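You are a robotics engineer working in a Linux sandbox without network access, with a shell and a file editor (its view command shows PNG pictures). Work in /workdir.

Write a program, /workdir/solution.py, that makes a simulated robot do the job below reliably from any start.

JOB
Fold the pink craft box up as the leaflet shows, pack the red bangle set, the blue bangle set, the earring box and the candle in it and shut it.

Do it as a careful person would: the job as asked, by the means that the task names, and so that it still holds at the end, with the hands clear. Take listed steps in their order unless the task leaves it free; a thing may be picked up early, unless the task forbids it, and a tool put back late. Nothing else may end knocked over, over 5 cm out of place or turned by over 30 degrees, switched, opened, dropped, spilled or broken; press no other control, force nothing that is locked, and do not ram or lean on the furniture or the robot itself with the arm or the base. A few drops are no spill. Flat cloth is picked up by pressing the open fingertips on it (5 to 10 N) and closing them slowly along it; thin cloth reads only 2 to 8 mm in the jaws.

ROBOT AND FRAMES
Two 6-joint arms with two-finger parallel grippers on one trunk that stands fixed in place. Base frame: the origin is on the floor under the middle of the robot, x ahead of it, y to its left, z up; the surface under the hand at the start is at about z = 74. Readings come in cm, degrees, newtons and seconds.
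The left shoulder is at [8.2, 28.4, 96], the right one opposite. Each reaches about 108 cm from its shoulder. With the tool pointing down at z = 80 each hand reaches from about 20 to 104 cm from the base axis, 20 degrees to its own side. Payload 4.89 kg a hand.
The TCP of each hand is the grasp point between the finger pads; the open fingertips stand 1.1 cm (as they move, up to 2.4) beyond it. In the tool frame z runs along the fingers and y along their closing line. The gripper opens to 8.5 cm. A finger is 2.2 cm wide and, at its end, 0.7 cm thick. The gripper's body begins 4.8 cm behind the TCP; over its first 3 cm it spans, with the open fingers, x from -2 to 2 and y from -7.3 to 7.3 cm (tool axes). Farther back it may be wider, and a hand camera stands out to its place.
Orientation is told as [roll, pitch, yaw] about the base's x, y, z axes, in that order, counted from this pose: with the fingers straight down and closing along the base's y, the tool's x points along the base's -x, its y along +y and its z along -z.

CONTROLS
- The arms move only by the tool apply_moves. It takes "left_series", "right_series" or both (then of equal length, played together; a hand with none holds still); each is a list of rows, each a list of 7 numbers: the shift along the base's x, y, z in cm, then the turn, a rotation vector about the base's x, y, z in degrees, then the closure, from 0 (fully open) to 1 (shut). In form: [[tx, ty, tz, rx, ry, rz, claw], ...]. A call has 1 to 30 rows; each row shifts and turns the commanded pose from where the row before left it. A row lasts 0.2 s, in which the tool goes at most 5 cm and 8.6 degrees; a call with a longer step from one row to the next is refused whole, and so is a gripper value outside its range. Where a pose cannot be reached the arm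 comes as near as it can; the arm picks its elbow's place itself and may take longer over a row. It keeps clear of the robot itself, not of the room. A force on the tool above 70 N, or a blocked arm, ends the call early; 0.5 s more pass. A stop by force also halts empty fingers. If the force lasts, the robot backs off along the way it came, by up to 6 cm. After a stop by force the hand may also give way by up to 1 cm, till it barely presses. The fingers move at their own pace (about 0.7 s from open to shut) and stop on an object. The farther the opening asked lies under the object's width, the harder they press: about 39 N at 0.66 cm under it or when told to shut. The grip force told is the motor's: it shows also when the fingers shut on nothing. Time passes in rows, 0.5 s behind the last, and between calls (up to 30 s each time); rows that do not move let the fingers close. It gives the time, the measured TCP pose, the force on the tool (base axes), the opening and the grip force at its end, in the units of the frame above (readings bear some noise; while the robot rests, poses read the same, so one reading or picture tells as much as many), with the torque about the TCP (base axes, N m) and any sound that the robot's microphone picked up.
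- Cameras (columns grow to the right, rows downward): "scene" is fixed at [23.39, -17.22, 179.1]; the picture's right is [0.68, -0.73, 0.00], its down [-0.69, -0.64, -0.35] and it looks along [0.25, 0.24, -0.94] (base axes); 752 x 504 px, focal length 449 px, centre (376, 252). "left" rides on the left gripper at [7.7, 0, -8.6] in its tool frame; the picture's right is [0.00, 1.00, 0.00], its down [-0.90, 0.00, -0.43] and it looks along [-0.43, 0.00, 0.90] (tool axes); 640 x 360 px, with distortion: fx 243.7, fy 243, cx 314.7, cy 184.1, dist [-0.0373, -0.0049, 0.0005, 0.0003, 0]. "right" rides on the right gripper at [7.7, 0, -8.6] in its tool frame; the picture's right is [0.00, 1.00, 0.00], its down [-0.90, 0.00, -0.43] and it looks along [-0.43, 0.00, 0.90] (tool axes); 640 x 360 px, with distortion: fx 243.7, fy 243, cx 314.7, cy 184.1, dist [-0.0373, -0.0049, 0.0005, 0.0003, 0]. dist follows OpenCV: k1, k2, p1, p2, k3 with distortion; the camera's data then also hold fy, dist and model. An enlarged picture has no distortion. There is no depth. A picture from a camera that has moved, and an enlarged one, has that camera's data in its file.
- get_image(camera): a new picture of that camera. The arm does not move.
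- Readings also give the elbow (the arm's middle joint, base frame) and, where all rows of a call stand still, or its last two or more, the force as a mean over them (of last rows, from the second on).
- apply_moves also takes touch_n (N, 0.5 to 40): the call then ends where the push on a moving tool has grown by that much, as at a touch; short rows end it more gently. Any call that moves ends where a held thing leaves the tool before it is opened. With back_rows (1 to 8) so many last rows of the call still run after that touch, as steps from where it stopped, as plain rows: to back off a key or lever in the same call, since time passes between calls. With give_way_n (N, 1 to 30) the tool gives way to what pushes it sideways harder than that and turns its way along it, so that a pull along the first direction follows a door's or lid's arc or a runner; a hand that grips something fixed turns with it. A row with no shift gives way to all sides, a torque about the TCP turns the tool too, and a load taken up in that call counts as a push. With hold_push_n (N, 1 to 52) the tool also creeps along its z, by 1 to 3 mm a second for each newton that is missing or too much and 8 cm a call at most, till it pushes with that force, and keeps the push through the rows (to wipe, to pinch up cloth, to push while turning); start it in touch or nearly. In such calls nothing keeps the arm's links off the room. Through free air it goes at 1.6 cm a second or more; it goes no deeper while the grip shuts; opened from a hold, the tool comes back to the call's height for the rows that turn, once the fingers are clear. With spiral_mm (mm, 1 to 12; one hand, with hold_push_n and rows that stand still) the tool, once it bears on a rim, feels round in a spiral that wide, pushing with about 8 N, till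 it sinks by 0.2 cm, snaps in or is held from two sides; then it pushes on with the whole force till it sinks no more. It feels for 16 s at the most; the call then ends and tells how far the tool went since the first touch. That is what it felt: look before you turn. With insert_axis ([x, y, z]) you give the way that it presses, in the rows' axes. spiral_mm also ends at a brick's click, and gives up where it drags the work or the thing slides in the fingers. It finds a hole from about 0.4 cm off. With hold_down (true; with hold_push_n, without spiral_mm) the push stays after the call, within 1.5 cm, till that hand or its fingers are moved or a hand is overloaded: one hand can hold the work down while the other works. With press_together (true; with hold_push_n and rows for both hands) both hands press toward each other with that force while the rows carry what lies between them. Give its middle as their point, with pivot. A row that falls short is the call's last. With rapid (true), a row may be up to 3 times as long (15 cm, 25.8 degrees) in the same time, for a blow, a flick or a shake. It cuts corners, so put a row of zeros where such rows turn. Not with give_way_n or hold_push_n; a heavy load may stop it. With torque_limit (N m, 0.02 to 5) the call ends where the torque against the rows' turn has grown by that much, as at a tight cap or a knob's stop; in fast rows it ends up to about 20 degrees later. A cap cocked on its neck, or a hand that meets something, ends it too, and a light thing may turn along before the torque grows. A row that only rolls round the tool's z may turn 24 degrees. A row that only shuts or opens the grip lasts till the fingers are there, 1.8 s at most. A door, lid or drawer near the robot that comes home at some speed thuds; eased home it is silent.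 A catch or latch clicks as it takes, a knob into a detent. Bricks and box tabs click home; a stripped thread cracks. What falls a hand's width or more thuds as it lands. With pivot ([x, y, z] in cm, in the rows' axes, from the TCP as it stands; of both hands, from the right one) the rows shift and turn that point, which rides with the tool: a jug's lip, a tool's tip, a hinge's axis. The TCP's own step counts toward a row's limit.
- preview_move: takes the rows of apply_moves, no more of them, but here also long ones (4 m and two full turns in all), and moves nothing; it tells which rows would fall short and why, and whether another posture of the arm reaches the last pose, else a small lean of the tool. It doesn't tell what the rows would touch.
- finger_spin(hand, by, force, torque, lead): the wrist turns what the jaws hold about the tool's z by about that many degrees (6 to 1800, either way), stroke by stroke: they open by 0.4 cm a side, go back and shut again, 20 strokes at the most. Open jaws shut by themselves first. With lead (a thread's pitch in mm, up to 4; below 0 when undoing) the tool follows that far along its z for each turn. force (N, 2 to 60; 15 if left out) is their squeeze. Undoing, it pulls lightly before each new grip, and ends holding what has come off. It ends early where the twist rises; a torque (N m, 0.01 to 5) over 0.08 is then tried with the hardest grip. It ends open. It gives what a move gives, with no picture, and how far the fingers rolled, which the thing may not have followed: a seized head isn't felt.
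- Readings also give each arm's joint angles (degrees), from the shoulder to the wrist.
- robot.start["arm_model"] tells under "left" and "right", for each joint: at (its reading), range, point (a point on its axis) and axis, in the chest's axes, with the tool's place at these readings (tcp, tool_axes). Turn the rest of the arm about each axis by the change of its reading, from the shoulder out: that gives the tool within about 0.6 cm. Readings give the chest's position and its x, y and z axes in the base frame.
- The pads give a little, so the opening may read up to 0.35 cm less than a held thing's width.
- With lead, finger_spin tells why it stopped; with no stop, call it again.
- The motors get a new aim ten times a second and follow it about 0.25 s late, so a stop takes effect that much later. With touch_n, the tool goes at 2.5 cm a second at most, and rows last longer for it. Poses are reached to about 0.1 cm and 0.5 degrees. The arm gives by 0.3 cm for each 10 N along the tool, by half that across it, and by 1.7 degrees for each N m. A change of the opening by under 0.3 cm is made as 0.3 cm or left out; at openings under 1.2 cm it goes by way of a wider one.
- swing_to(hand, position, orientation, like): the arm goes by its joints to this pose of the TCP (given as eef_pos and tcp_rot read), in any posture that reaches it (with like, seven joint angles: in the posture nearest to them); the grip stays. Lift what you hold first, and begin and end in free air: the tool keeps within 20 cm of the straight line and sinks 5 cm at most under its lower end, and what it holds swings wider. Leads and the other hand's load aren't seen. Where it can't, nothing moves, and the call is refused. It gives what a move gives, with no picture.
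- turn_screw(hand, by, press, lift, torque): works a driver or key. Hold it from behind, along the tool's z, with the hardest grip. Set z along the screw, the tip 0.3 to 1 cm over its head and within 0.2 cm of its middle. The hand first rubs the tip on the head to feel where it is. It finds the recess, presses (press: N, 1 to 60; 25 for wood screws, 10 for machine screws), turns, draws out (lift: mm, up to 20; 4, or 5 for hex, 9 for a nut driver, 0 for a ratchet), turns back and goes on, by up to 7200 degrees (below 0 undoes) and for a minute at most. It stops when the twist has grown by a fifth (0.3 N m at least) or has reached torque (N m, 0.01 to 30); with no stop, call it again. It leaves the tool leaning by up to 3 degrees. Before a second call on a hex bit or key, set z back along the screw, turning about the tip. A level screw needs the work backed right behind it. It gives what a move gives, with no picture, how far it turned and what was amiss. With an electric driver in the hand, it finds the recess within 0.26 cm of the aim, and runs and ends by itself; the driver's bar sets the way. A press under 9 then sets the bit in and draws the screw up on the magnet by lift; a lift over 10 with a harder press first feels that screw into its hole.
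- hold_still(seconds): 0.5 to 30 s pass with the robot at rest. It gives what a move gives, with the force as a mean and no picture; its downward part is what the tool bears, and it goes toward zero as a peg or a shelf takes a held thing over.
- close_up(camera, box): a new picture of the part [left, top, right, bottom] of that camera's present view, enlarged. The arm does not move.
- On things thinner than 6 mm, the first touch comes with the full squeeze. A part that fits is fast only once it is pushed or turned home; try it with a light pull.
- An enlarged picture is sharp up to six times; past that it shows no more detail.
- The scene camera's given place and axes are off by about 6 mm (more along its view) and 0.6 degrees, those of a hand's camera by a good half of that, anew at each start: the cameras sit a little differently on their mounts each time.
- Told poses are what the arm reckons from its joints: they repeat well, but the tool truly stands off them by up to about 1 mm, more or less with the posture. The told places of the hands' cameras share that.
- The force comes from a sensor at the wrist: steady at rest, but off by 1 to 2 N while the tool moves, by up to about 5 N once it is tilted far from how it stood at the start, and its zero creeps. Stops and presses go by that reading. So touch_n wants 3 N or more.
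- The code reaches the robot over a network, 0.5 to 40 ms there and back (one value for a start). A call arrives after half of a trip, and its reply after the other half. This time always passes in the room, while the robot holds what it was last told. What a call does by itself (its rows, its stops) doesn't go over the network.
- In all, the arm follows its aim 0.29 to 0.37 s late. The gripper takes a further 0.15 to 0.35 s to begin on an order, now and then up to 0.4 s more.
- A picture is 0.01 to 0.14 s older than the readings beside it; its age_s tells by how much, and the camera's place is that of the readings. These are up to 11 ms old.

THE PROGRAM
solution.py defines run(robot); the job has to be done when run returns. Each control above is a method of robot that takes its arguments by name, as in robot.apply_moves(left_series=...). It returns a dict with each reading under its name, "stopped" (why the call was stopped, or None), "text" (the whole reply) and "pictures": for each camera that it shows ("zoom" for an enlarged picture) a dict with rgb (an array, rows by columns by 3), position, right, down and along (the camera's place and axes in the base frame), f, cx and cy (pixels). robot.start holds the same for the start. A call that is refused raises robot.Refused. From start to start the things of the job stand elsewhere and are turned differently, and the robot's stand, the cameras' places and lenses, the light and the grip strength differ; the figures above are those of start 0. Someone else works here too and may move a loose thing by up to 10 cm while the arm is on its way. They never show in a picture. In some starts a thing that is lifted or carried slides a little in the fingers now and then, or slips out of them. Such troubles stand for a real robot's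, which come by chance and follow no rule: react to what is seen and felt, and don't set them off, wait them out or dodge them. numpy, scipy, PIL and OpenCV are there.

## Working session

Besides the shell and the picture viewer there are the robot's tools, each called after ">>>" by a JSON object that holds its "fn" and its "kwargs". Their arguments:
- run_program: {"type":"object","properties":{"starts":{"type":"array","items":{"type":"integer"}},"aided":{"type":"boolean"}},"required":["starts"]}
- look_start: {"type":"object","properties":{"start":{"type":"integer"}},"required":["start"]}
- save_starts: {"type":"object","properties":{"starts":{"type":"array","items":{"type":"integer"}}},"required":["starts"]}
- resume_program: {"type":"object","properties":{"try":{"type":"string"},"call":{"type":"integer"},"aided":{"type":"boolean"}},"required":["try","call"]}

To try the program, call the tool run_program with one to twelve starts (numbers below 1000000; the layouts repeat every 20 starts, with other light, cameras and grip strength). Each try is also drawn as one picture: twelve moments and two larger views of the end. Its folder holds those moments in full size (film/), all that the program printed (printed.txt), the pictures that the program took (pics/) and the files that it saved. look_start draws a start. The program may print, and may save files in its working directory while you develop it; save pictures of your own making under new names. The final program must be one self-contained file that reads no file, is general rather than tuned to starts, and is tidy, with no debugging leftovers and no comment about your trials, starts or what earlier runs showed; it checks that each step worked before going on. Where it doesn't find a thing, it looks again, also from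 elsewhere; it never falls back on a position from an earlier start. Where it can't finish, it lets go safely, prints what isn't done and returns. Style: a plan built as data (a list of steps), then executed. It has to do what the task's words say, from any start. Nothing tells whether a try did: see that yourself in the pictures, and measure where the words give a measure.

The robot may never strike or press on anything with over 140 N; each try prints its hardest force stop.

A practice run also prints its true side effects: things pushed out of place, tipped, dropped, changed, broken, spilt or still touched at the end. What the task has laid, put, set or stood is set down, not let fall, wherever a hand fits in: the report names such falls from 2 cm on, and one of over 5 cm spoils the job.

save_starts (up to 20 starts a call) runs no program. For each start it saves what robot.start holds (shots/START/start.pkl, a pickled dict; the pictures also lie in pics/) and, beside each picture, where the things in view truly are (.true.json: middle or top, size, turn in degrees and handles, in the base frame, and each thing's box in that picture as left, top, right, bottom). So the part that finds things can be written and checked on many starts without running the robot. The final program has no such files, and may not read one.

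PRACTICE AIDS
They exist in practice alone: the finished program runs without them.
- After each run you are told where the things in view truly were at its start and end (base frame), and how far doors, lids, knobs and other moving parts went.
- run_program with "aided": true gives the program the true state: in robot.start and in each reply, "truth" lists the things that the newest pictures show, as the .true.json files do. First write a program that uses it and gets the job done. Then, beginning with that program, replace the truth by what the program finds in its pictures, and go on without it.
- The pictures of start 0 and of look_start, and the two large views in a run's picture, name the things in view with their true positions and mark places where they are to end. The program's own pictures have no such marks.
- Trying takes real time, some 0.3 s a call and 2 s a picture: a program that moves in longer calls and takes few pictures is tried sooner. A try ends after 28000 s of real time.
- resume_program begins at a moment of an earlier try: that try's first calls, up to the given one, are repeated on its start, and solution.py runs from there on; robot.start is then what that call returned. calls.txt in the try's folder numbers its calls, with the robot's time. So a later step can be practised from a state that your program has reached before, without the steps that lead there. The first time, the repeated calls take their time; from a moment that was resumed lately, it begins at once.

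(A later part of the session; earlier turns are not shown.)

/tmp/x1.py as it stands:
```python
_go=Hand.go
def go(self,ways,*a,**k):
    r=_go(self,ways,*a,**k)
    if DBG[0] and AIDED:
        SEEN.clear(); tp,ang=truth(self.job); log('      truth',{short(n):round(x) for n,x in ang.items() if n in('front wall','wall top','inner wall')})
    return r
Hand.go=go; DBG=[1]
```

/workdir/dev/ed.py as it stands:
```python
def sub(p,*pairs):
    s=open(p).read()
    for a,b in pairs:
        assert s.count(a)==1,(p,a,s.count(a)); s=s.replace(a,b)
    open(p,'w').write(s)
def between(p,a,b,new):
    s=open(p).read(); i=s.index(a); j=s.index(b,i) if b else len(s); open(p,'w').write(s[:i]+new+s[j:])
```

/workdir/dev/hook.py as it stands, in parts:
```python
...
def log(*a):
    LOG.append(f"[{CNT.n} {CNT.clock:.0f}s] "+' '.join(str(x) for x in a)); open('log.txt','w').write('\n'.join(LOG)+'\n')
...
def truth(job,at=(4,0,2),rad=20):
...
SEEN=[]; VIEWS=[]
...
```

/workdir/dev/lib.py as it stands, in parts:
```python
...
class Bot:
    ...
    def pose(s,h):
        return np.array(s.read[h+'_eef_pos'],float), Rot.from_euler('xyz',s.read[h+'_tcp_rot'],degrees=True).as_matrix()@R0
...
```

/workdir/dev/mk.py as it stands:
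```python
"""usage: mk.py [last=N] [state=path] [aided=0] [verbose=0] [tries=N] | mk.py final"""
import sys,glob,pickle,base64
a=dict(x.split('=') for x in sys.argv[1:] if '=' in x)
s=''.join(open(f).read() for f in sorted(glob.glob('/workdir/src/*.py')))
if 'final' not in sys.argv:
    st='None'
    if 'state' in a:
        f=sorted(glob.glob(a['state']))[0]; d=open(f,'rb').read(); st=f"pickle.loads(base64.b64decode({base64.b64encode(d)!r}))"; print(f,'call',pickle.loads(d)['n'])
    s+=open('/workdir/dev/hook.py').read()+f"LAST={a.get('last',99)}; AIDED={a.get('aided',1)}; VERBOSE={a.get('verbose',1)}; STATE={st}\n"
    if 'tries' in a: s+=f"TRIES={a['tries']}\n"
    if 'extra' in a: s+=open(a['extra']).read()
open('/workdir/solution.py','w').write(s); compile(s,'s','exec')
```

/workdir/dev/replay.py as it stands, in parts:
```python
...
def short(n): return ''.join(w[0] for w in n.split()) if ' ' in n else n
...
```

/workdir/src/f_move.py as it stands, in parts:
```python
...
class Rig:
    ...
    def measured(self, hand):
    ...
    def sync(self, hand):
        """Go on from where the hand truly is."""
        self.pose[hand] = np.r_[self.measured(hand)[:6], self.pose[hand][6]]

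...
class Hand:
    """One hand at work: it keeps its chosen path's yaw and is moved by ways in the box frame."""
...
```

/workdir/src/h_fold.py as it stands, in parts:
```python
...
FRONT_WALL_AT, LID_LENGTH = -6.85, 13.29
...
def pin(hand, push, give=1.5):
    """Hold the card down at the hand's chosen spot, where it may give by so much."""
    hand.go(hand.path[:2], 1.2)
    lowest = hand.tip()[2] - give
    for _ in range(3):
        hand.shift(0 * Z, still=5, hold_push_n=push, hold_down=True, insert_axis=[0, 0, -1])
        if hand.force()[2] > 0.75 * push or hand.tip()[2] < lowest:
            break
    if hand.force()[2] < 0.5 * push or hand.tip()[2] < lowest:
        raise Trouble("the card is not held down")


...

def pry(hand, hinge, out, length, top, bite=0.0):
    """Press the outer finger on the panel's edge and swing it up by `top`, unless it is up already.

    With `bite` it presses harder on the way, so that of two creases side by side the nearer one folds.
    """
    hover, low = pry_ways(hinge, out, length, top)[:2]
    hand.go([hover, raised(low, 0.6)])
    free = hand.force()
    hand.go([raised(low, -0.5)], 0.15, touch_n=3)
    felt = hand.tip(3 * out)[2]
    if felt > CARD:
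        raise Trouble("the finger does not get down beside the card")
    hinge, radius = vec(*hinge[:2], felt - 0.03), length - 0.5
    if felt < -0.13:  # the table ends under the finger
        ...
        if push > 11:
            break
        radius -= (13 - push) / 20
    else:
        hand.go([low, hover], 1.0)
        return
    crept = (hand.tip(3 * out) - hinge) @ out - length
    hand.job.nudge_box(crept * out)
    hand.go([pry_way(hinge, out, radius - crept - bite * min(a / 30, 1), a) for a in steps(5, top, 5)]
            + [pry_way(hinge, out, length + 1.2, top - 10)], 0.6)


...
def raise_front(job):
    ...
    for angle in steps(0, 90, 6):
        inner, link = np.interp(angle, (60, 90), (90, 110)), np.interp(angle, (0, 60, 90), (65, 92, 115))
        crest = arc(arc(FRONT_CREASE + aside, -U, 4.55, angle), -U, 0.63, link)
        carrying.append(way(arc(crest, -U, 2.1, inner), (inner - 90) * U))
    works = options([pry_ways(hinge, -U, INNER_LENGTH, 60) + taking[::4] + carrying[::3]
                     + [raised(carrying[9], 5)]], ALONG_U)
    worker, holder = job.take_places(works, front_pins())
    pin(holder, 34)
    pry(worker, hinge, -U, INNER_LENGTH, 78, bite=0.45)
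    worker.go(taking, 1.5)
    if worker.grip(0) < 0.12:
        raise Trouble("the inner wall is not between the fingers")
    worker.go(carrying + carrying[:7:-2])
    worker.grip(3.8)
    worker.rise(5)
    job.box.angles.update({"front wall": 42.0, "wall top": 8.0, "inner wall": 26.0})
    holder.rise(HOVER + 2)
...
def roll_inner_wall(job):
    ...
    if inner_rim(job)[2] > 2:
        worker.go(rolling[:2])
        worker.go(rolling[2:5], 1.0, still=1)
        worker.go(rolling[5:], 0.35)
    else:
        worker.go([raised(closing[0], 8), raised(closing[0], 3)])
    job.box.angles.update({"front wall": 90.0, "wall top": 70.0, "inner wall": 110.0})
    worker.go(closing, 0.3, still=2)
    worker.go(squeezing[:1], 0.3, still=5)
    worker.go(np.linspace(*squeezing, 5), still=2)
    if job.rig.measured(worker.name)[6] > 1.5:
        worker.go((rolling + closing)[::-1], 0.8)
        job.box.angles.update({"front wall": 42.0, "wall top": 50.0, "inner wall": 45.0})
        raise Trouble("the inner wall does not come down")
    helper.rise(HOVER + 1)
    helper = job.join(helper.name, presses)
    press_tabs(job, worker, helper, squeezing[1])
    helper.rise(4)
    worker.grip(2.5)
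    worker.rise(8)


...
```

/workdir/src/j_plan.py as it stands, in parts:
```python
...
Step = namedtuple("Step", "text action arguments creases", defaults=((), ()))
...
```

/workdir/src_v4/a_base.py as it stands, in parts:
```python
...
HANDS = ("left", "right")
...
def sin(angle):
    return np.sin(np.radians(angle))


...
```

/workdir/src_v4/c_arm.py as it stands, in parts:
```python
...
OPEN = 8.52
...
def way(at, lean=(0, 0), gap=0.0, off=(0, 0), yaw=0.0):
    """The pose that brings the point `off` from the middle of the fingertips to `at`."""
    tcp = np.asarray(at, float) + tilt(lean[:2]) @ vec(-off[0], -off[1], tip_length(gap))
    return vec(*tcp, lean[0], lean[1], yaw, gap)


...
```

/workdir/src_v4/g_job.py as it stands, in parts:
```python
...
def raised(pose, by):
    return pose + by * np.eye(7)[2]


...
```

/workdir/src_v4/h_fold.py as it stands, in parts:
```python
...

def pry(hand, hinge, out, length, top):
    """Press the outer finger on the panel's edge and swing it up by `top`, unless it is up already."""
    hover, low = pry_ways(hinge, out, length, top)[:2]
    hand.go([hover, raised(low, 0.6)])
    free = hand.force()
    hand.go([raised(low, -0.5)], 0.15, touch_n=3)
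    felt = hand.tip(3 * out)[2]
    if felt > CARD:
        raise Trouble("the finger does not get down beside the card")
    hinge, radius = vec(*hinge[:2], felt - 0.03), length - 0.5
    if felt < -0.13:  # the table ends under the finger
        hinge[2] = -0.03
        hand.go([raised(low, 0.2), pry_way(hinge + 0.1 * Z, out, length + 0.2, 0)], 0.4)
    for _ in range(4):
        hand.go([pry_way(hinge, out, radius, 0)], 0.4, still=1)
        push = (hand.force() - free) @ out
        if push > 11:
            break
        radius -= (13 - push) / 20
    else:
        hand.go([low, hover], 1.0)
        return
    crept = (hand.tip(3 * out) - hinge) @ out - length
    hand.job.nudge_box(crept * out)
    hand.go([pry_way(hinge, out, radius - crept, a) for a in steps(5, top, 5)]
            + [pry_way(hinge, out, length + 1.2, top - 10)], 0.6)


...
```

```bash
cd /workdir && for r in runs/049_start4[0-8] runs/049_start5*; do echo == $r; awk '/STEP 7/{f=1} /STEP 8/{f=0} f' $r/log.txt | grep -B7 -A0 'heard' | cut -c1-150 | head -12; done | head -150
```

```text
== runs/049_start40
[132 262s]    mv l 4 [ 7.02  0.06 10.69] F [-0.76  0.26 -1.2 ] w 8.46 0.0
[133 265s]    mv l 14 [-6.64  6.75 10.33] F [ 0.57  0.12 -0.1 ] w 0.0 22.9
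[134 267s]    mv l 3 [-6.58  6.7   8.01] F [-0.44  0.26  0.9 ] w 0.0 23.1
[135 268s]    mv l 6 [-6.49  6.68  7.53] F [-4.79  3.   44.7 ] w 0.0 19.9
[136 270s]    mv r 5 [-6.8  -3.41  4.29] F [-0.2  -1.83  8.5 ] w 0.94 24.1
[137 272s]    mv r 5 [-6.81 -3.42  4.26] F [-2.48 -2.64 16.6 ] w 0.94 24.2
[138 274s]    mv r 5 [-6.8  -3.42  4.24] F [-4.79 -3.23 27.6 ] w 0.94 24.2
[139 276s] TEXT heard: click, click
== runs/049_start41
[178 329s]    mv r 8 [-6.51 -3.27  5.7 ] F [-1.02 -1.24  0.9 ] w 3.6 0.0
[179 332s]    mv r 10 [-6.3  -3.35  4.43] F [-0.84 -2.28  4.2 ] w 2.32 2.6
[180 334s]    mv r 7 [-6.7  -3.36  4.48] F [2.32 0.3  1.6 ] w 1.24 15.0
[181 336s]    mv r 7 [-6.88 -3.37  4.38] F [-0.36 -1.39  1.9 ] w 0.92 13.0
[182 338s]    mv l 4 [ 7.29  0.05 10.71] F [-0.96 -0.38  0.2 ] w 8.48 0.1
[183 341s]    mv l 14 [-6.5   6.71 10.17] F [-1.08  0.11  1.  ] w 0.0 16.8
[184 342s]    mv l 3 [-6.67  6.75  8.09] F [-0.9   0.48  1.1 ] w 0.0 17.1
[185 345s] TEXT heard: click, click
== runs/049_start42
[133 272s]    mv r 14 [-6.57 -6.8  10.32] F [-0.21  0.87 -0.5 ] w 0.0 30.0
[134 273s]    mv r 3 [-6.67 -6.71  8.05] F [-0.81  0.5  -0.7 ] w 0.0 29.9
[135 275s]    mv r 6 [-6.62 -6.69  7.44] F [-2.94 -7.4  45.2 ] w 0.0 30.4
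[136 276s]    mv l 5 [-6.93  3.41  4.37] F [-2.07  3.88  9.9 ] w 0.91 26.2
[137 278s]    mv l 5 [-6.93  3.42  4.34] F [-4.74  3.34 20.6 ] w 0.91 26.7
[138 280s]    mv l 5 [-6.92  3.43  4.32] F [-6.93  2.68 28.2 ] w 0.91 26.9
[139 281s]    mv l 5 [-6.9   3.44  4.19] F [-9.08  1.67 35.6 ] w 0.91 25.8
[140 284s] TEXT heard: click, click
== runs/049_start43
[224 374s]    mv r 4 [ 7.19 -0.02  9.54] F [-0.9   0.27 -2.1 ] w 8.5 0.0
[225 378s]    mv r 18 [-6.6  -6.99 10.24] F [-1.51 -0.93 -1.3 ] w 0.0 34.4
[226 379s]    mv r 3 [-6.51 -7.01  7.93] F [-1.58  0.09 -1.  ] w 0.0 34.0
[227 381s]    mv r 6 [-6.34 -7.    7.46] F [-2.62 -3.31 44.2 ] w 0.0 34.3
[228 382s]    mv l 5 [-6.88  4.02  4.31] F [-0.94  1.92  9.7 ] w 0.91 30.6
[229 384s]    mv l 5 [-6.88  4.02  4.28] F [-3.16  2.45 18.9 ] w 0.91 31.2
[230 386s]    mv l 5 [-6.87  4.02  4.26] F [-5.83  3.49 30.3 ] w 0.91 31.4
[231 387s] TEXT heard: click, click
== runs/049_start44
[134 258s]    mv l 4 [ 7.05  0.08 10.8 ] F [0.43 0.42 0.  ] w 8.52 0.0
[135 262s]    mv l 14 [-6.56  6.63 10.34] F [-0.2   1.34  0.  ] w 0.0 23.6
[136 264s]    mv l 3 [-6.64  6.79  8.04] F [-0.28  0.99 -0.1 ] w 0.0 23.4
[137 266s]    mv l 6 [-6.66  6.76  7.45] F [ 0.27  9.97 45.1 ] w 0.0 23.8
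[138 267s]    mv r 5 [-6.92 -3.39  4.32] F [-2.5  -3.73  8.8 ] w 0.93 17.5
[139 269s]    mv r 5 [-6.92 -3.4   4.3 ] F [-4.89 -2.45 17.1 ] w 0.93 17.3
[140 270s]    mv r 5 [-6.89 -3.42  4.21] F [-6.87 -1.73 24.8 ] w 0.93 17.4
[141 272s] TEXT heard: click, click
== runs/049_start46
[130 271s]    mv r 10 [-6.09 -3.36  4.4 ] F [ 4.63 -1.46  1.2 ] w 2.25 3.0
[131 273s]    mv r 7 [-6.57 -3.36  4.51] F [ 2.36 -0.17  3.3 ] w 1.52 24.7
[132 276s]    mv r 7 [-6.9  -3.37  4.35] F [-2.21  0.43  0.9 ] w 1.0 14.8
[133 277s]    mv l 4 [ 7.03  0.02 10.9 ] F [ 1.15 -0.24 -0.1 ] w 8.53 0.1
[134 281s]    mv l 14 [-6.53  6.75 10.26] F [0.94 0.   0.6 ] w 0.0 20.5
[135 282s]    mv l 3 [-6.64  6.75  8.05] F [0.6  0.21 0.3 ] w 0.0 19.7
[136 284s]    mv l 6 [-6.54  6.69  7.45] F [-0.45  6.87 43.3 ] w 0.0 14.9
[137 285s] TEXT heard: click, click
== runs/049_start47
[141 261s]    mv r 8 [-6.27 -3.36  6.33] F [ 0.38  0.61 13.1 ] w 3.88 3.4
[142 264s]    mv r 10 [-5.7  -3.45  5.84] F [ 5.87 -4.49 35.4 ] w 2.49 10.0
[143 266s]    mv r 7 [-6.65 -3.39  4.9 ] F [-0.42  0.58 11.2 ] w 1.27 19.6
[144 269s]    mv r 7 [-6.84 -3.36  4.78] F [-0.64  3.78  9.5 ] w 0.97 18.1
[145 271s]    mv l 4 [7.35 0.02 9.53] F [-0.78 -0.53 -1.8 ] w 8.51 0.1
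[146 275s]    mv l 18 [-6.58  6.75 10.14] F [ 0.13 -0.9  -0.7 ] w 0.0 23.6
[147 276s]    mv l 3 [-6.61  6.76  8.1 ] F [-0.26 -1.21 -0.8 ] w 0.0 24.0
[148 278s] TEXT heard: click, click
== runs/049_start48
[130 270s]    mv r 8 [-6.41 -3.3   5.79] F [-0.25 -0.58  4.1 ] w 3.84 0.5
[131 272s]    mv r 10 [-6.27 -3.39  4.4 ] F [1.85 0.55 4.  ] w 2.28 2.2
[132 274s]    mv r 7 [-6.77 -3.45  4.53] F [-0.44 -0.47  3.1 ] w 1.16 23.0
[133 277s]    mv r 7 [-6.95 -3.43  4.4 ] F [ 0.59 -0.15  2.1 ] w 0.92 13.1
[134 278s]    mv l 4 [ 7.33 -0.01 11.  ] F [0.26 0.78 1.  ] w 8.48 0.1
[135 283s]    mv l 18 [-6.62  6.75 10.19] F [ 0.99 -0.18  0.  ] w 0.0 18.5
[136 284s]    mv l 3 [-6.64  6.75  8.05] F [1.23 0.3  0.2 ] w 0.0 19.1
[137 286s] TEXT heard: click, click
== runs/049_start50
[142 256s]    mv l 10 [-6.04  3.32  4.56] F [0.02 1.17 7.7 ] w 2.44 5.0
[143 258s]    mv l 7 [-6.63  3.35  4.61] F [-4.65  0.72  6.7 ] w 1.56 19.7
[144 261s]    mv l 7 [-6.74  3.35  4.54] F [-3.07  0.65  5.  ] w 0.92 19.2
[145 262s]    mv r 4 [ 7.26 -0.07  9.55] F [ 1.22  0.39 -0.1 ] w 8.52 0.0
[146 266s]    mv r 18 [-6.55 -6.69 10.23] F [ 1.36 -0.63 -0.9 ] w 0.0 25.0
[147 268s]    mv r 3 [-6.66 -6.74  8.05] F [ 1.66 -0.42  0.  ] w 0.0 25.7
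[148 269s]    mv r 6 [-6.41 -6.76  7.44] F [-2.74  0.41 42.7 ] w 0.0 20.8
[149 271s] TEXT heard: click, click
== runs/049_start54
[132 239s]    mv r 4 [ 7.19 -0.03 10.85] F [-0.05 -1.7  -0.9 ] w 8.51 0.1
[133 242s]    mv r 10 [-6.56  7.21  9.96] F [ 3.36 -0.52  1.8 ] w 0.0 23.6
[134 243s]    mv r 3 [-6.63  7.29  7.83] F [ 3.76 -0.71  1.7 ] w 0.0 23.2
[135 245s]    mv r 6 [-6.65  7.32  7.15] F [ 3.91 -9.55 44.9 ] w 0.0 22.8
[136 247s]    mv l 5 [-6.96 -3.41  4.27] F [-1.    3.17  8.8 ] w 0.93 24.7
[137 248s]    mv l 5 [-6.95 -3.41  4.24] F [-3.39  3.44 18.1 ] w 0.93 25.4
[138 250s]    mv l 5 [-6.94 -3.4   4.22] F [-6.68  3.88 29.9 ] w 0.93 25.3
[139 252s] TEXT heard: click, click
== runs/049_start56
[128 239s]    mv l 10 [-6.26  3.45  4.52] F [2.43 0.59 2.9 ] w 2.07 1.3
[129 241s]    mv l 7 [-6.67  3.42  4.61] F [2.34 0.54 2.6 ] w 1.15 22.6
[130 243s]    mv l 7 [-6.85  3.4   4.56] F [ 3.03 -1.26  4.7 ] w 0.93 28.4
[131 245s]    mv r 4 [ 7.01 -0.06 10.86] F [-0.99  0.12  0.  ] w 8.51 0.0
[132 248s]    mv r 14 [-6.52 -6.65 10.17] F [-0.17 -0.1   0.5 ] w 0.0 27.9
[133 249s]    mv r 3 [-6.69 -6.79  8.09] F [-0.17 -0.1   0.6 ] w 0.0 26.9
[134 251s]    mv r 6 [-6.62 -6.75  7.39] F [ -2.4  -16.93  52.4 ] w 0.0 26.9
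[135 253s] TEXT heard: click, click
== runs/049_start58
[203 330s]    mv r 10 [-6.31 -3.36  4.39] F [-2.71 -1.29  4.2 ] w 1.65 13.3
[204 333s]    mv r 7 [-6.63 -3.4   4.62] F [-2.47 -1.73  6.3 ] w 1.12 43.7
[205 335s]    mv r 7 [-6.78 -3.38  4.32] F [-0.8  -0.22  0.  ] w 0.91 26.3
[206 337s]    mv l 4 [7.33 0.07 9.47] F [-0.28  0.3  -0.2 ] w 8.5 0.0
[207 341s]    mv l 18 [-6.55  6.75 10.25] F [-0.63  0.91  0.5 ] w 0.0 34.7
[208 342s]    mv l 3 [-6.67  6.72  8.02] F [-0.57  0.6   1.1 ] w 0.0 35.0
[209 344s]    mv l 6 [-6.55  6.79  7.51] F [-7.6 -3.  43. ] w 0.0 34.0
[210 346s] TEXT heard: click, click
```

```bash
cd /workdir && for r in runs/05[0-3]_start41; do echo == $r; awk '/STEP 7/{f=1} /STEP 8/{f=0} f' $r/log.txt | cut -c1-150 | head -36; done | head -120
```

```text
== runs/050_start41
[121 229s] STEP 7 roll the inner wall over and lock its tabs real 318
[121 229s]  plan r [-16.48  -3.28  12.16 -15.   -10.    90.     5.2 ] l [  7.05   0.    10.54   8.     0.   180.     8.52] 0.2s
[122 237s]    mv r 26 [-16.46  -3.24  12.12] F [-0.03 -1.   -0.9 ] w 5.28 0.0
[123 239s]    mv l 6 [ 7.06 -0.02 10.59] F [-0.25  0.33  0.  ] w 8.52 0.0
[126 239s]  look [] [52.68 -4.65 38.5 ] err [ 0.03  0.01 -0.01] fw=44/42 wt=9/29 iw=25/6 ls=69/70 lfe=84 lbe=88/89 rs=69/68 rfe=84/83 rbe=87/87
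[127 241s]    mv l 6 [7.09 0.01 5.85] F [-0.45  0.23  4.3 ] w 8.64 0.4
[128 243s]    mv l 6 [7.08 0.02 4.42] F [-0.28 -0.67  7.2 ] w 8.8 0.0
[129 245s]    mv l 6 [7.13 0.01 4.07] F [ 0.71  2.5  17.3 ] w 8.8 0.0
[130 246s]    mv r 4 [-16.6   -3.2    7.67] F [-0.53 -0.99 -0.5 ] w 5.28 0.1
[131 249s]    mv r 11 [-7.87 -3.1   6.94] F [-1.37 -2.36 -0.7 ] w 5.28 0.1
[132 252s]    mv r 8 [-6.33 -3.3   5.97] F [2.43 0.49 5.4 ] w 3.88 2.5
[133 254s]    mv r 10 [-6.23 -3.42  4.58] F [ 2.84 -0.6   5.7 ] w 2.32 2.5
[134 256s]    mv r 7 [-6.52 -3.34  4.59] F [7.35 2.33 1.5 ] w 2.24 17.7
[135 258s]    mv r 7 [-6.72 -3.34  4.62] F [5.92 0.53 5.7 ] w 1.88 15.3
[135 258s] TROUBLE the inner wall does not come down
[136 260s]    mv l 3 [7.04 0.06 9.17] F [-0.84  0.54  0.2 ] w 8.52 0.0
[137 262s]    mv r 3 [-6.81 -3.38  4.69] F [ 0.52 -0.8   2.1 ] w 2.88 0.9
[138 263s]    mv r 3 [-6.89 -3.4  10.96] F [-0.2  -0.73 -1.1 ] w 3.0 1.6
[142 263s]  look ['fw', 'ls', 'rs'] [52.68 -4.65 38.5 ] err  fw=90/86 wt=70/80 iw=110/49 ls=69/88 lfe=84/89 lbe=88/84 rs=69/88 rfe=84/89 rbe=87/81
[142 263s] STEP 7 roll the inner wall over and lock its tabs real 378
[142 263s]  plan r [-15.37  -3.28  12.16 -15.   -10.    90.     5.2 ] l [  7.05   0.    10.54   8.     0.   180.     8.52] 0.2s
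[143 269s]    mv r 4 [-15.34  -3.22  12.18] F [ 0.11 -0.98 -1.  ] w 5.24 0.0
[144 270s]    mv l 2 [ 7.09 -0.05 10.57] F [-0.64 -0.    0.1 ] w 8.52 0.1
[147 270s]  look [] [51.84 -5.84 38.38] err [ 0.01  0.04 -0.32] fw=92/50 wt=70/55 iw=110/34 ls=72/74 lfe=84/84 lbe=85/84 rs=74 rfe=85/83 rbe=81/81
[147 270s]  plan r [-15.37  -3.28  12.16 -15.   -10.    90.     5.2 ] l [  7.05   0.    10.54   8.     0.   180.     8.52] 0.2s
[148 271s]    mv r 2 [-15.39  -3.26  12.22] F [ 0.6  -0.86 -0.4 ] w 5.24 0.0
[149 272s]    mv l 2 [ 6.98  0.06 10.53] F [-0.52  0.15  0.3 ] w 8.52 0.0
[152 272s]  look [] [51.83 -5.89 38.51] err [ 0.07  0.06 -0.38] fw=92/50 wt=70/55 iw=110/34 ls=73/74 lfe=83 lbe=84/84 rs=74/73 rfe=85/83 rbe=81/81
[153 275s]    mv l 6 [ 7.11 -0.02  5.89] F [0.12 0.16 4.3 ] w 8.56 0.3
[154 277s]    mv l 6 [ 7.11 -0.04  4.43] F [-0.2  -0.09  6.8 ] w 8.8 0.0
[155 278s]    mv l 6 [ 7.16 -0.11  4.23] F [-0.    1.92 18.4 ] w 8.8 0.2
[156 281s]    mv r 8 [-6.08 -3.48  8.08] F [-0.31 -1.03  0.9 ] w 3.16 0.0
[157 285s]    mv r 18 [-6.28 -3.42  4.53] F [-1.9  -0.15  8.2 ] w 4.2 5.6
[158 287s]    mv r 7 [-6.66 -3.45  4.45] F [ 0.31 -0.25  3.  ] w 4.16 6.0
[159 289s]    mv r 7 [-6.97 -3.44  4.36] F [-0.61 -1.56  2.7 ] w 4.2 5.9
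[159 289s] TROUBLE the inner wall does not come down
== runs/051_start41
== runs/052_start41
== runs/053_start41
[138 234s] STEP 7 roll the inner wall over and lock its tabs real 95
[138 234s]  plan r [-16.75  -3.28  12.16 -15.   -10.    90.     5.2 ] l [  7.05   0.    10.54   8.     0.   180.     8.52] 0.1s
[139 241s]    mv r 26 [-16.68  -3.19  12.13] F [ 0.22 -0.69 -0.7 ] w 5.28 0.0
[140 243s]    mv l 6 [ 7.13  0.01 10.57] F [-0.72  0.06  0.2 ] w 8.48 0.1
[143 243s]  look [] [52.71 -4.53 38.08] err [ 0.05 -0.01  0.07] fw=42/42 wt=8/0 iw=27/35 ls=70/70 lfe=84 lbe=89/89 rs=69/68 rfe=84/83 rbe=87/87
[144 245s]    mv l 6 [ 7.   -0.06  5.84] F [-0.39  0.31  4.1 ] w 8.6 0.9
[145 247s]    mv l 6 [ 6.98 -0.08  4.4 ] F [-0.18 -0.88  7.2 ] w 8.8 0.1
[146 249s]    mv l 6 [ 7.06 -0.06  4.05] F [-0.67  2.55 16.6 ] w 8.8 0.1
[147 250s]    mv r 4 [-16.84  -3.22   7.53] F [ 0.36 -1.17 -0.8 ] w 5.28 0.0
[148 253s]    mv r 11 [-7.83 -3.13  6.91] F [-1.82 -2.   -0.2 ] w 5.32 0.2
[149 255s]    mv r 8 [-6.38 -3.35  5.79] F [ 0.18 -2.04  3.  ] w 3.8 1.2
[150 258s] STOP stopped in row 9 (right hand): the held thing left the tool; the commanded pose is now the measured one
[150 258s]    mv r 10 [-6.07 -3.37  4.49] F [ 1.55 -0.45  1.  ] w 2.4 3.9
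[151 259s]    mv r 3 [-6.09 -3.37  4.46] F [5.78 1.7  4.1 ] w 2.36 4.3
[152 261s]    mv r 7 [-6.57 -3.35  4.52] F [3.27 0.61 1.8 ] w 2.0 16.0
[153 263s]    mv r 7 [-6.85 -3.38  4.51] F [1.45 0.39 4.8 ] w 1.6 15.2
[154 270s]    mv r 29 [-16.71  -3.2   12.14] F [ 0.12 -0.98 -1.6 ] w 5.2 0.1
[154 270s] TROUBLE the inner wall does not come down
[155 271s]    mv l 3 [6.99 0.02 9.16] F [-0.4  -0.19 -0.3 ] w 8.48 0.0
[156 272s]    mv r 2 [-16.72  -3.17  15.09] F [ 0.2  -1.04 -0.6 ] w 5.2 0.1
[159 272s]  look ['fw', 'ls', 'rs'] [52.57 -4.72 38.06] err [ 0.06 -0.02  0.08] fw=39/40 wt=19/7 iw=50/62 ls=74/74 lfe=85 lbe=85/85 rs=74/73 rfe=84/83
[161 272s]  gift red bangle set 0 [-4.69 23.27] 0.72 err [-0.16  0.11] z 74.9 tilt 0  [160, 161]
[161 272s]  gift blue bangle set 0 [ 15.22 -16.17] 0.72 err [0.13 0.03] z 74.9 tilt 0  [160, 161]
[161 272s]  gift earring box 0 [10.15 22.21] 0.95 err [-0.13  0.23] z 74.9 tilt 0 0.2 [160, 161]
[161 272s]  gift candle 0 [  5.09 -18.26] 0.79 err [0.04 0.04] z 74.9 tilt 0  [160, 161]
[161 272s] STEP 7 roll the inner wall over and lock its tabs real 162
[161 272s]  plan r [-15.37  -3.28  12.16 -15.   -10.    90.     5.2 ] l [  7.05   0.    10.54   8.     0.   180.     8.52] 0.2s
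[162 275s]    mv r 2 [-15.39  -3.33  12.18] F [ 0.01 -1.28 -0.6 ] w 5.2 0.1
[163 276s]    mv l 2 [ 7.04 -0.   10.51] F [-0.61 -0.29 -0.2 ] w 8.52 0.1
[166 276s]  look [] [52.56 -4.74 38.16] err [ 0.09 -0.01 -0.03] fw=39/40 wt=19/7 iw=50/62 ls=74/74 lfe=84 lbe=85/85 rs=73/73 rfe=85/83 rbe=82/83
[167 278s]    mv l 6 [ 7.12 -0.07  5.88] F [-0.4  -0.19  4.2 ] w 8.56 0.9
[168 280s]    mv l 6 [ 7.1  -0.05  4.47] F [-0.19 -1.38  6.5 ] w 8.8 0.0
[169 282s]    mv l 6 [ 7.14 -0.11  4.24] F [-0.54  0.93 16.3 ] w 8.8 0.1
[170 283s]    mv r 4 [-15.45  -3.22   7.51] F [ 0.43 -1.23 -0.3 ] w 5.2 0.0
[171 286s]    mv r 9 [-7.76 -3.14  6.92] F [-1.   -1.76 -1.  ] w 5.24 0.3
[172 288s]    mv r 8 [-6.41 -3.35  5.99] F [-3.98 -0.69  6.4 ] w 4.6 14.0
```

```bash
cd /workdir && ls runs/049_start41/state7* runs/053_start41/state7* && python - <<'E'
exec(open('dev/ed.py').read())
sub('src/h_fold.py',
('''def pry(hand, hinge, out, length, top, bite=0.0):
    """Press the outer finger on the panel's edge and swing it up by `top`, unless it is up already.

    With `bite` it presses harder on the way, so that of two creases side by side the nearer one folds.
    """
''','''def pry(hand, hinge, out, length, top):
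    """Press the outer finger on the panel's edge and swing it up by `top`, unless it is up already."""
'''),
('radius - crept - bite * min(a / 30, 1), a)','radius - crept, a)'),
('78, bite=0.45)','78)'),
('''    worker.go(squeezing[:1], 0.3, still=5)
''','''    worker.go(squeezing[:1], 0.3, still=5)
    if job.rig.measured(worker.name)[6] > 1.6:  # lower down, the fingers have more leverage
        worker.go([closing[-1], raised(closing[-1], -1.0)], 0.3, still=2)
        worker.go([raised(squeezing[0], -1.0)], 0.3, still=5)
        squeezing = [raised(pose, -1.0) for pose in squeezing]
'''))
E
python dev/mk.py last=7 'state=runs/049_start41/state7_120*' tries=1 extra=/tmp/x1.py
```

```text
runs/049_start41/state7_120.pkl
runs/049_start41/state7_142.pkl
runs/049_start41/state7_167.pkl
runs/053_start41/state7_138.pkl
runs/053_start41/state7_161.pkl
runs/053_start41/state7_183.pkl
runs/053_start41/state7_205.pkl
runs/053_start41/state7_219.pkl
runs/049_start41/state7_120.pkl call 120
```

>>> {"fn": "resume_program", "kwargs": {"try": "049_start41", "call": 120, "aided": true}}

```text
start 41: the program ran to its end; ended at 286 s after 35 calls; force stops 0; side effects: none; picture: runs/054_start41/film.png
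truly, at the start (base frame, cm): pink craft box middle [52.0, -4.5, 74.1], turned -52.0 degrees; bangle set middle [34.7, 10.6, 74.9], turned -149.0 degrees; pink craft box inside top [52.1, -4.4, 74.3], turned -52.0 degrees; bangle set middle [74.4, -8.1, 74.9], turned -34.0 degrees; earring box middle [47.0, 18.8, 74.9], turned 150.0 degrees; candle middle [67.8, -16.0, 74.9], turned 177.0 degrees; craft box leaflet middle [84.8, 28.2, 87.3], turned -45.0 degrees; pink craft box left lid wing middle [60.7, 14.4, 74.1], turned to 0.0 degrees (shut 90.0, open 0.0); pink craft box lid flap middle [73.0, 12.1, 74.1], turned to 0.0 degrees (shut 90.0, open 0.0); pink craft box right front ear middle [50.9, -18.7, 74.1], turned to -0.0 degrees (shut 90.0, open 0.0); pink craft box left back ear middle [52.9, 9.4, 74.1], turned to 0.0 degrees (shut 90.0, open 0.0); pink craft box lid middle [66.3, 6.8, 74.1], turned to -0.0 degrees (shut 90.0, open 0.0); pink craft box inner wall middle [40.6, -13.6, 74.1], turned to -0.0 degrees (shut 90.0, open 0.0); pink craft box wall top middle [42.6, -12.0, 74.1], turned to -0.0 degrees (shut 90.0, open 0.0); pink craft box right side middle [58.5, -12.7, 74.1], turned to 0.0 degrees (shut 90.0, open 0.0); pink craft box front wall middle [44.6, -10.4, 74.1], turned to -0.0 degrees (shut 90.0, open 0.0)
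truly, at the end (base frame, cm): pink craft box middle [52.7, -4.8, 74.2], turned -52.0 degrees; bangle set middle [34.7, 10.6, 74.9], turned -149.0 degrees; pink craft box inside top [52.9, -4.7, 74.3], turned -52.0 degrees; bangle set middle [74.4, -8.1, 74.9], turned -34.0 degrees; earring box middle [47.0, 18.8, 74.9], turned 150.0 degrees; candle middle [67.8, -16.0, 74.9], turned 177.0 degrees; pink craft box wall top middle [47.3, -9.0, 78.7], turned to 87.2 degrees (shut 90.0, open 0.0); pink craft box left front ear middle [44.1, -4.8, 76.4], turned to 89.6 degrees (shut 90.0, open 0.0); pink craft box inner wall middle [47.6, -8.8, 76.5], turned to 91.9 degrees (shut 90.0, open 0.0); pink craft box front wall middle [47.1, -9.2, 76.4], turned to 89.3 degrees (shut 90.0, open 0.0); pink craft box left side middle [47.7, 1.7, 76.4], turned to 89.1 degrees (shut 90.0, open 0.0); pink craft box right side middle [57.8, -11.2, 76.4], turned to 89.1 degrees (shut 90.0, open 0.0); pink craft box left back ear middle [54.8, 4.0, 76.4], turned to 84.8 degrees (shut 90.0, open 0.0); pink craft box right back ear middle [61.8, -4.8, 76.4], turned to 83.4 degrees (shut 90.0, open 0.0); pink craft box back wall middle [60.1, 1.1, 74.2], turned to -0.0 degrees (shut 90.0, open 0.0); pink craft box left lid wing middle [61.5, 14.1, 74.1], turned to -0.0 degrees (shut 90.0, open 0.0)
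truly, parts that move: pink craft box left lid wing turns from 90 (shut) to 0 (open) degrees: 0 at the start, 0 to 0 on the way, -0 at the end; pink craft box lid flap turns from 90 (shut) to 0 (open) degrees: 0 at the start, 0 to 0 on the way, 0 at the end; pink craft box right front ear turns from 90 (shut) to 0 (open) degrees: -0 at the start, -0 to 90 on the way, 89.6 at the end; pink craft box left back ear turns from 90 (shut) to 0 (open) degrees: 0 at the start, 0 to 88.6 on the way, 84.8 at the end; pink craft box lid turns from 90 (shut) to 0 (open) degrees: -0 at the start, -0.3 to -0 on the way, -0.1 at the end; pink craft box inner wall turns from 90 (shut) to 0 (open) degrees: -0 at the start, -0.1 to 111.4 on the way, 91.9 at the end; pink craft box wall top turns from 90 (shut) to 0 (open) degrees: -0 at the start, -0 to 88.9 on the way, 87.2 at the end; pink craft box right side turns from 90 (shut) to 0 (open) degrees: 0 at the start, 0 to 92 on the way, 89.1 at the end
The box is folded, packed and shut.
```

```bash
cd /workdir && cut -c1-150 runs/054_start41/log.txt | tail -42
```

```text
[121 243s] STEP 7 roll the inner wall over and lock its tabs real 82
[121 243s]  plan r [-16.52  -3.28  12.16 -15.   -10.    90.     5.2 ] l [  7.05   0.    10.54   8.     0.   180.     8.52] 0.2s
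[122 250s]    mv r 26 [-16.39  -3.2   12.14] F [ 0.19 -1.05 -1.1 ] w 5.28 0.0
[123 252s]    mv l 6 [ 7.07 -0.04 10.64] F [-0.87  0.19  0.2 ] w 8.48 0.1
[126 252s]  look [] [52.68 -4.67 38.46] err [0.04 0.02 0.03] fw=44/42 wt=8/31 iw=25/4 ls=69/70 lfe=84 lbe=89/89 rs=69/68 rfe=85/83 rbe=88/87
[127 254s]    mv l 6 [ 7.03 -0.04  5.87] F [-0.66  0.14  4.5 ] w 8.6 0.7
[128 254s]       truth {'iw': 4, 'wt': 31, 'fw': 42}
[129 256s]    mv l 6 [ 7.02 -0.07  4.38] F [-1.    0.67  7.2 ] w 8.8 0.1
[130 258s]    mv l 6 [ 7.11 -0.02  4.02] F [-1.2   2.99 16.6 ] w 8.8 0.0
[131 259s]    mv r 4 [-16.54  -3.17   7.54] F [-0.12 -1.44 -0.8 ] w 5.28 0.0
[132 259s]       truth {'iw': 4, 'wt': 31, 'fw': 40}
[133 262s]    mv r 11 [-7.85 -3.13  6.92] F [-1.88 -2.85 -0.5 ] w 5.28 0.0
[134 262s]       truth {'wt': 51, 'iw': 8, 'fw': 90}
[135 264s]    mv r 8 [-6.35 -3.31  6.01] F [1.46 1.52 5.2 ] w 3.8 1.7
[136 264s]       truth {'wt': 72, 'iw': 35, 'fw': 90}
[137 267s] STOP stopped in row 10 (right hand): the held thing left the tool; the commanded pose is now the measured one
[137 267s]    mv r 10 [-6.14 -3.43  4.48] F [ 1.66 -0.17  0.7 ] w 2.28 1.5
[138 268s]    mv r 1 [-6.21 -3.43  4.43] F [ 2.33 -0.44  3.4 ] w 2.24 1.3
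[139 268s]       truth {'wt': 85, 'iw': 76, 'fw': 90}
[140 270s]    mv r 7 [-6.73 -3.38  4.5 ] F [-0.18 -0.88  3.3 ] w 1.2 17.1
[141 270s]       truth {'wt': 68, 'iw': 111, 'fw': 90}
[142 272s]    mv r 7 [-6.92 -3.39  4.43] F [-0.7  -1.36  5.1 ] w 0.92 12.7
[143 272s]       truth {'wt': 69, 'iw': 111, 'fw': 90}
[144 274s]    mv l 4 [ 7.01  0.02 10.8 ] F [-0.73  0.2  -0.1 ] w 8.52 0.0
[145 277s]    mv l 14 [-6.64  6.67 10.25] F [-0.59  0.22  1.  ] w 0.0 17.4
[146 278s]    mv l 3 [-6.53  6.76  8.03] F [-0.75  0.34  0.9 ] w 0.0 16.7
[147 278s]       truth {'wt': 69, 'iw': 111, 'fw': 90}
[148 280s] TEXT heard: click, click
[148 280s]    mv l 6 [-6.5   6.77  7.25] F [ 0.29 10.5  42.6 ] w 0.0 11.3
[149 281s]    mv l 2 [-6.56  6.78  8.39] F [-0.75  0.34  0.9 ] w 0.0 16.5
[150 282s]    mv l 2 [-6.53  6.79 12.42] F [-0.7   0.56  0.5 ] w 0.0 17.1
[151 284s]    mv r 3 [-6.88 -3.36  4.29] F [-0.12 -0.8  -0.1 ] w 2.48 0.0
[152 286s]    mv r 4 [-6.89 -3.38 12.28] F [-0.56 -0.7  -0.8 ] w 2.48 0.1
[155 286s]  look ['fw'] [52.67 -4.74 38.29] err [ 0.03 -0.08 -0.03] fw=90/89 wt=90/87 iw=90/92 ls=88/89 lfe=90/90 lbe=85/85 rs=89/89 rfe=90/90 rbe=83/
[155 286s] END real 163
```

```bash
cd /workdir && cat > /tmp/x3.py <<'E'
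exec(open('/tmp/x1.py').read()) if 0 else None
_go=Hand.go
def go(self,ways,*a,**k):
    r=_go(self,ways,*a,**k)
    SEEN.clear(); tp,ang=truth(self.job); log('      truth',{short(n):round(x) for n,x in ang.items() if n in('front wall','wall top','inner wall')})
    return r
Hand.go=go
def exp(job):
    rig=job.rig
    for h in HANDS: rig.sync(h)
    rig.pose['right'][6]=0.3; rig.pose['left'][6]=OPEN
    w=Hand(job,'right',np.array([[0,0,0,0,0,90.,0]]),0); v,sl=-3,-10
    def P(z,lean,gap,u=None): return np.r_[way((FRONT_WALL_AT-2.6*max(sin(lean),0)*.5 if u is None else u,v,z),(lean,sl))[:6],gap]
    w.go([P(2.1,8,.3)],.3,still=1)
    w.go([P(2.1,0,.3)],.3,still=2)
    w.go([P(2.1,-6,.3)],.3,still=2)
    w.go([P(2.1,-12,.3)],.3,still=2)
    w.go([P(2.1,0,.3)],.3,still=2)
    w.go([P(2.1,8,.3)],.3,still=2)
    w.go([P(2.1,-12,.3)],.3,still=2)
def make_plan(): return [Step('exp',exp)]
E
python dev/mk.py 'state=runs/049_start41/state7_120*' tries=1 extra=/tmp/x3.py
```

```text
runs/049_start41/state7_120.pkl call 120
```

>>> {"fn": "resume_program", "kwargs": {"try": "049_start41", "call": 134, "aided": true}}

```text
start 41: the program ran to its end; ended at 281 s after 15 calls; force stops 0; side effects: craft box front is still touched; craft box inner is still touched; craft box right back ear is still touched; craft box left back ear is still touched; picture: runs/055_start41/film.png
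truly, at the start (base frame, cm): pink craft box middle [52.0, -4.5, 74.1], turned -52.0 degrees; bangle set middle [34.7, 10.6, 74.9], turned -149.0 degrees; pink craft box inside top [52.1, -4.4, 74.3], turned -52.0 degrees; bangle set middle [74.4, -8.1, 74.9], turned -34.0 degrees; earring box middle [47.0, 18.8, 74.9], turned 150.0 degrees; candle middle [67.8, -16.0, 74.9], turned 177.0 degrees; craft box leaflet middle [84.8, 28.2, 87.3], turned -45.0 degrees; pink craft box left lid wing middle [60.7, 14.4, 74.1], turned to 0.0 degrees (shut 90.0, open 0.0); pink craft box lid flap middle [73.0, 12.1, 74.1], turned to 0.0 degrees (shut 90.0, open 0.0); pink craft box right front ear middle [50.9, -18.7, 74.1], turned to -0.0 degrees (shut 90.0, open 0.0); pink craft box left back ear middle [52.9, 9.4, 74.1], turned to 0.0 degrees (shut 90.0, open 0.0); pink craft box lid middle [66.3, 6.8, 74.1], turned to -0.0 degrees (shut 90.0, open 0.0); pink craft box inner wall middle [40.6, -13.6, 74.1], turned to -0.0 degrees (shut 90.0, open 0.0); pink craft box wall top middle [42.6, -12.0, 74.1], turned to -0.0 degrees (shut 90.0, open 0.0); pink craft box right side middle [58.5, -12.7, 74.1], turned to 0.0 degrees (shut 90.0, open 0.0); pink craft box front wall middle [44.6, -10.4, 74.1], turned to -0.0 degrees (shut 90.0, open 0.0)
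truly, at the end (base frame, cm): pink craft box middle [52.4, -5.0, 74.1], turned -52.0 degrees; bangle set middle [34.7, 10.6, 74.9], turned -149.0 degrees; pink craft box inside top [52.6, -4.9, 74.3], turned -52.0 degrees; bangle set middle [74.4, -8.1, 74.9], turned -34.0 degrees; earring box middle [47.0, 18.8, 74.9], turned 150.0 degrees; candle middle [67.8, -16.0, 74.9], turned 177.0 degrees; pink craft box right front ear middle [50.2, -13.3, 76.3], turned to 89.6 degrees (shut 90.0, open 0.0); pink craft box wall top middle [47.0, -9.2, 78.8], turned to 72.0 degrees (shut 90.0, open 0.0); pink craft box inner wall middle [47.5, -8.8, 76.7], turned to 100.4 degrees (shut 90.0, open 0.0); pink craft box front wall middle [46.7, -9.4, 76.4], turned to 89.1 degrees (shut 90.0, open 0.0); pink craft box back wall middle [59.9, 0.7, 74.2], turned to 0.4 degrees (shut 90.0, open 0.0); pink craft box left back ear middle [54.7, 3.8, 76.3], turned to 82.1 degrees (shut 90.0, open 0.0); pink craft box right back ear middle [61.6, -5.0, 76.3], turned to 79.3 degrees (shut 90.0, open 0.0); pink craft box right side middle [57.3, -11.4, 76.4], turned to 91.9 degrees (shut 90.0, open 0.0); pink craft box left front ear middle [43.8, -5.0, 76.3], turned to 89.6 degrees (shut 90.0, open 0.0); pink craft box left side middle [47.5, 1.4, 76.4], turned to 92.0 degrees (shut 90.0, open 0.0)
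truly, parts that move: pink craft box left lid wing turns from 90 (shut) to 0 (open) degrees: 0 at the start, 0 to 0 on the way, 0 at the end; pink craft box lid flap turns from 90 (shut) to 0 (open) degrees: 0 at the start, 0 to 0 on the way, 0 at the end; pink craft box right front ear turns from 90 (shut) to 0 (open) degrees: -0 at the start, -0 to 90 on the way, 89.6 at the end; pink craft box left back ear turns from 90 (shut) to 0 (open) degrees: 0 at the start, 0 to 88.6 on the way, 82.1 at the end; pink craft box lid turns from 90 (shut) to 0 (open) degrees: -0 at the start, -0.2 to -0 on the way, -0.2 at the end; pink craft box inner wall turns from 90 (shut) to 0 (open) degrees: -0 at the start, -0 to 100.4 on the way, 100.4 at the end; pink craft box wall top turns from 90 (shut) to 0 (open) degrees: -0 at the start, -0 to 93.7 on the way, 72 at the end; pink craft box right side turns from 90 (shut) to 0 (open) degrees: 0 at the start, 0 to 92 on the way, 91.9 at the end
The box is folded, packed and shut.
```

```bash
cd /workdir && cut -c1-150 runs/055_start41/log.txt | tail -42
```

```text
[122 271s]    mv r 3 [-6.65 -3.43  4.51] F [9.09 2.09 3.7 ] w 2.24 17.6
[123 271s]       truth {'wt': 92, 'iw': 68, 'fw': 89}
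[124 274s]    mv r 4 [-6.91 -3.4   4.42] F [6.06 0.54 2.6 ] w 1.88 14.4
[125 274s]       truth {'wt': 89, 'iw': 72, 'fw': 89}
[126 276s]    mv r 3 [-7.18 -3.4   4.41] F [6.12 1.25 1.5 ] w 1.76 20.4
[127 276s]       truth {'wt': 88, 'iw': 75, 'fw': 88}
[128 277s]    mv r 3 [-7.48 -3.42  4.4 ] F [4.23 2.25 3.6 ] w 1.64 21.4
[129 277s]       truth {'wt': 83, 'fw': 88, 'iw': 83}
[130 278s]    mv r 4 [-7.09 -3.44  4.57] F [0.33 1.53 6.3 ] w 1.64 21.0
[131 278s]       truth {'wt': 82, 'iw': 83, 'fw': 89}
[132 280s]    mv r 4 [-6.8  -3.44  4.67] F [2.04 2.72 8.1 ] w 1.84 19.9
[133 280s]       truth {'wt': 78, 'iw': 88, 'fw': 91}
[134 281s]    mv r 5 [-7.56 -3.41  4.51] F [2.28 1.89 6.8 ] w 1.32 16.4
[135 281s]       truth {'wt': 72, 'iw': 100, 'fw': 89}
[135 281s] END real 56
```

```bash
cd /workdir && python - <<'E'
s=open('/tmp/x3.py').read()
i=s.index("    w.go([P(2.1,8,.3)],.3,still=1)"); j=s.index("def make_plan")
s=s[:i]+'''    for _ in range(3):
        w.go([P(2,-14,.3),P(2,0,.3)],.3,still=2)
        g=rig.measured('right')[6]
        if g<1.1: break
        w.go([P(2,0,g+.4),P(2,0,g+.4),P(2,0,g+.4),P(1.7,10,g+.4)],.3,still=1)
        w.go([P(1.7,10,.3)],.3,still=4)
'''+s[j:]
open('/tmp/x3.py','w').write(s)
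E
python dev/mk.py 'state=runs/049_start41/state7_120*' tries=1 extra=/tmp/x3.py
```

```text
runs/049_start41/state7_120.pkl call 120
```

>>> {"fn": "resume_program", "kwargs": {"try": "049_start41", "call": 134, "aided": true}}

```text
start 41: the program ran to its end; ended at 287 s after 15 calls; force stops 0; side effects: craft box front is still touched; craft box inner is still touched; craft box right back ear is still touched; craft box left back ear is still touched; picture: runs/056_start41/film.png
truly, at the start (base frame, cm): pink craft box middle [52.0, -4.5, 74.1], turned -52.0 degrees; bangle set middle [34.7, 10.6, 74.9], turned -149.0 degrees; pink craft box inside top [52.1, -4.4, 74.3], turned -52.0 degrees; bangle set middle [74.4, -8.1, 74.9], turned -34.0 degrees; earring box middle [47.0, 18.8, 74.9], turned 150.0 degrees; candle middle [67.8, -16.0, 74.9], turned 177.0 degrees; craft box leaflet middle [84.8, 28.2, 87.3], turned -45.0 degrees; pink craft box left lid wing middle [60.7, 14.4, 74.1], turned to 0.0 degrees (shut 90.0, open 0.0); pink craft box lid flap middle [73.0, 12.1, 74.1], turned to 0.0 degrees (shut 90.0, open 0.0); pink craft box right front ear middle [50.9, -18.7, 74.1], turned to -0.0 degrees (shut 90.0, open 0.0); pink craft box left back ear middle [52.9, 9.4, 74.1], turned to 0.0 degrees (shut 90.0, open 0.0); pink craft box lid middle [66.3, 6.8, 74.1], turned to -0.0 degrees (shut 90.0, open 0.0); pink craft box inner wall middle [40.6, -13.6, 74.1], turned to -0.0 degrees (shut 90.0, open 0.0); pink craft box wall top middle [42.6, -12.0, 74.1], turned to -0.0 degrees (shut 90.0, open 0.0); pink craft box right side middle [58.5, -12.7, 74.1], turned to 0.0 degrees (shut 90.0, open 0.0); pink craft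 box front wall middle [44.6, -10.4, 74.1], turned to -0.0 degrees (shut 90.0, open 0.0)
truly, at the end (base frame, cm): pink craft box middle [52.3, -5.1, 74.2], turned -52.0 degrees; bangle set middle [34.7, 10.6, 74.9], turned -149.0 degrees; pink craft box inside top [52.5, -5.0, 74.4], turned -52.0 degrees; bangle set middle [74.4, -8.1, 74.9], turned -34.0 degrees; earring box middle [47.0, 18.8, 74.9], turned 150.0 degrees; candle middle [67.8, -16.0, 74.9], turned 177.0 degrees; pink craft box wall top middle [47.0, -9.2, 78.9], turned to 70.5 degrees (shut 90.0, open 0.0); pink craft box inner wall middle [47.2, -9.0, 76.8], turned to 109.6 degrees (shut 90.0, open 0.0); pink craft box front wall middle [46.7, -9.4, 76.6], turned to 90.0 degrees (shut 90.0, open 0.0); pink craft box back wall middle [59.8, 0.7, 74.1], turned to 0.8 degrees (shut 90.0, open 0.0); pink craft box left back ear middle [54.7, 3.8, 76.3], turned to 81.2 degrees (shut 90.0, open 0.0); pink craft box right back ear middle [61.6, -5.0, 76.3], turned to 78.6 degrees (shut 90.0, open 0.0); pink craft box right side middle [57.3, -11.4, 76.5], turned to 91.7 degrees (shut 90.0, open 0.0); pink craft box left side middle [47.4, 1.3, 76.5], turned to 92.0 degrees (shut 90.0, open 0.0); pink craft box lid middle [66.8, 6.1, 74.2], turned to -0.1 degrees (shut 90.0, open 0.0); pink craft box left lid wing middle [61.3, 13.7, 74.2], turned to -0.0 degrees (shut 90.0, open 0.0)
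truly, parts that move: pink craft box left lid wing turns from 90 (shut) to 0 (open) degrees: 0 at the start, 0 to 0 on the way, -0 at the end; pink craft box lid flap turns from 90 (shut) to 0 (open) degrees: 0 at the start, 0 to 0 on the way, 0 at the end; pink craft box right front ear turns from 90 (shut) to 0 (open) degrees: -0 at the start, -0 to -0 on the way, -0 at the end; pink craft box left back ear turns from 90 (shut) to 0 (open) degrees: 0 at the start, 0 to 85.1 on the way, 81.2 at the end; pink craft box lid turns from 90 (shut) to 0 (open) degrees: -0 at the start, -0.2 to -0 on the way, -0.1 at the end; pink craft box inner wall turns from 90 (shut) to 0 (open) degrees: -0 at the start, -0 to 111.2 on the way, 109.6 at the end; pink craft box wall top turns from 90 (shut) to 0 (open) degrees: -0 at the start, -0 to 92.3 on the way, 70.5 at the end; pink craft box right side turns from 90 (shut) to 0 (open) degrees: 0 at the start, 0 to 91.7 on the way, 91.7 at the end
The box is folded, packed and shut.
```

```bash
cd /workdir && cut -c1-150 runs/056_start41/log.txt | tail -42
```

```text
[122 272s]    mv r 8 [-6.94 -3.44  4.61] F [ 2.84  1.95 10.9 ] w 1.8 18.3
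[123 272s]       truth {'wt': 90, 'iw': 71, 'fw': 89}
[124 275s]    mv r 6 [-6.66 -3.48  4.28] F [ 6.4  -0.63 11.5 ] w 2.48 4.7
[125 275s]       truth {'wt': 91, 'iw': 70, 'fw': 89}
[126 277s]    mv r 5 [-6.67 -3.47  4.28] F [ 4.5  -0.14 11.7 ] w 2.4 17.6
[127 277s]       truth {'wt': 88, 'iw': 74, 'fw': 89}
[128 279s]    mv r 8 [-7.21 -3.48  4.35] F [-2.56 -0.64  4.8 ] w 1.76 18.5
[129 279s]       truth {'wt': 84, 'iw': 80, 'fw': 89}
[130 282s]    mv r 6 [-7.02 -3.44  3.96] F [-0.7  -0.72  3.3 ] w 2.4 4.3
[131 282s]       truth {'wt': 83, 'iw': 83, 'fw': 88}
[132 285s]    mv r 5 [-7.17 -3.52  4.1 ] F [-8.57 -1.6  10.6 ] w 1.4 19.9
[133 285s]       truth {'wt': 69, 'iw': 111, 'fw': 91}
[134 287s]    mv r 8 [-7.33 -3.47  4.2 ] F [-4.54 -2.64  1.4 ] w 0.96 12.8
[135 287s]       truth {'wt': 70, 'iw': 110, 'fw': 90}
[135 287s] END real 38
```

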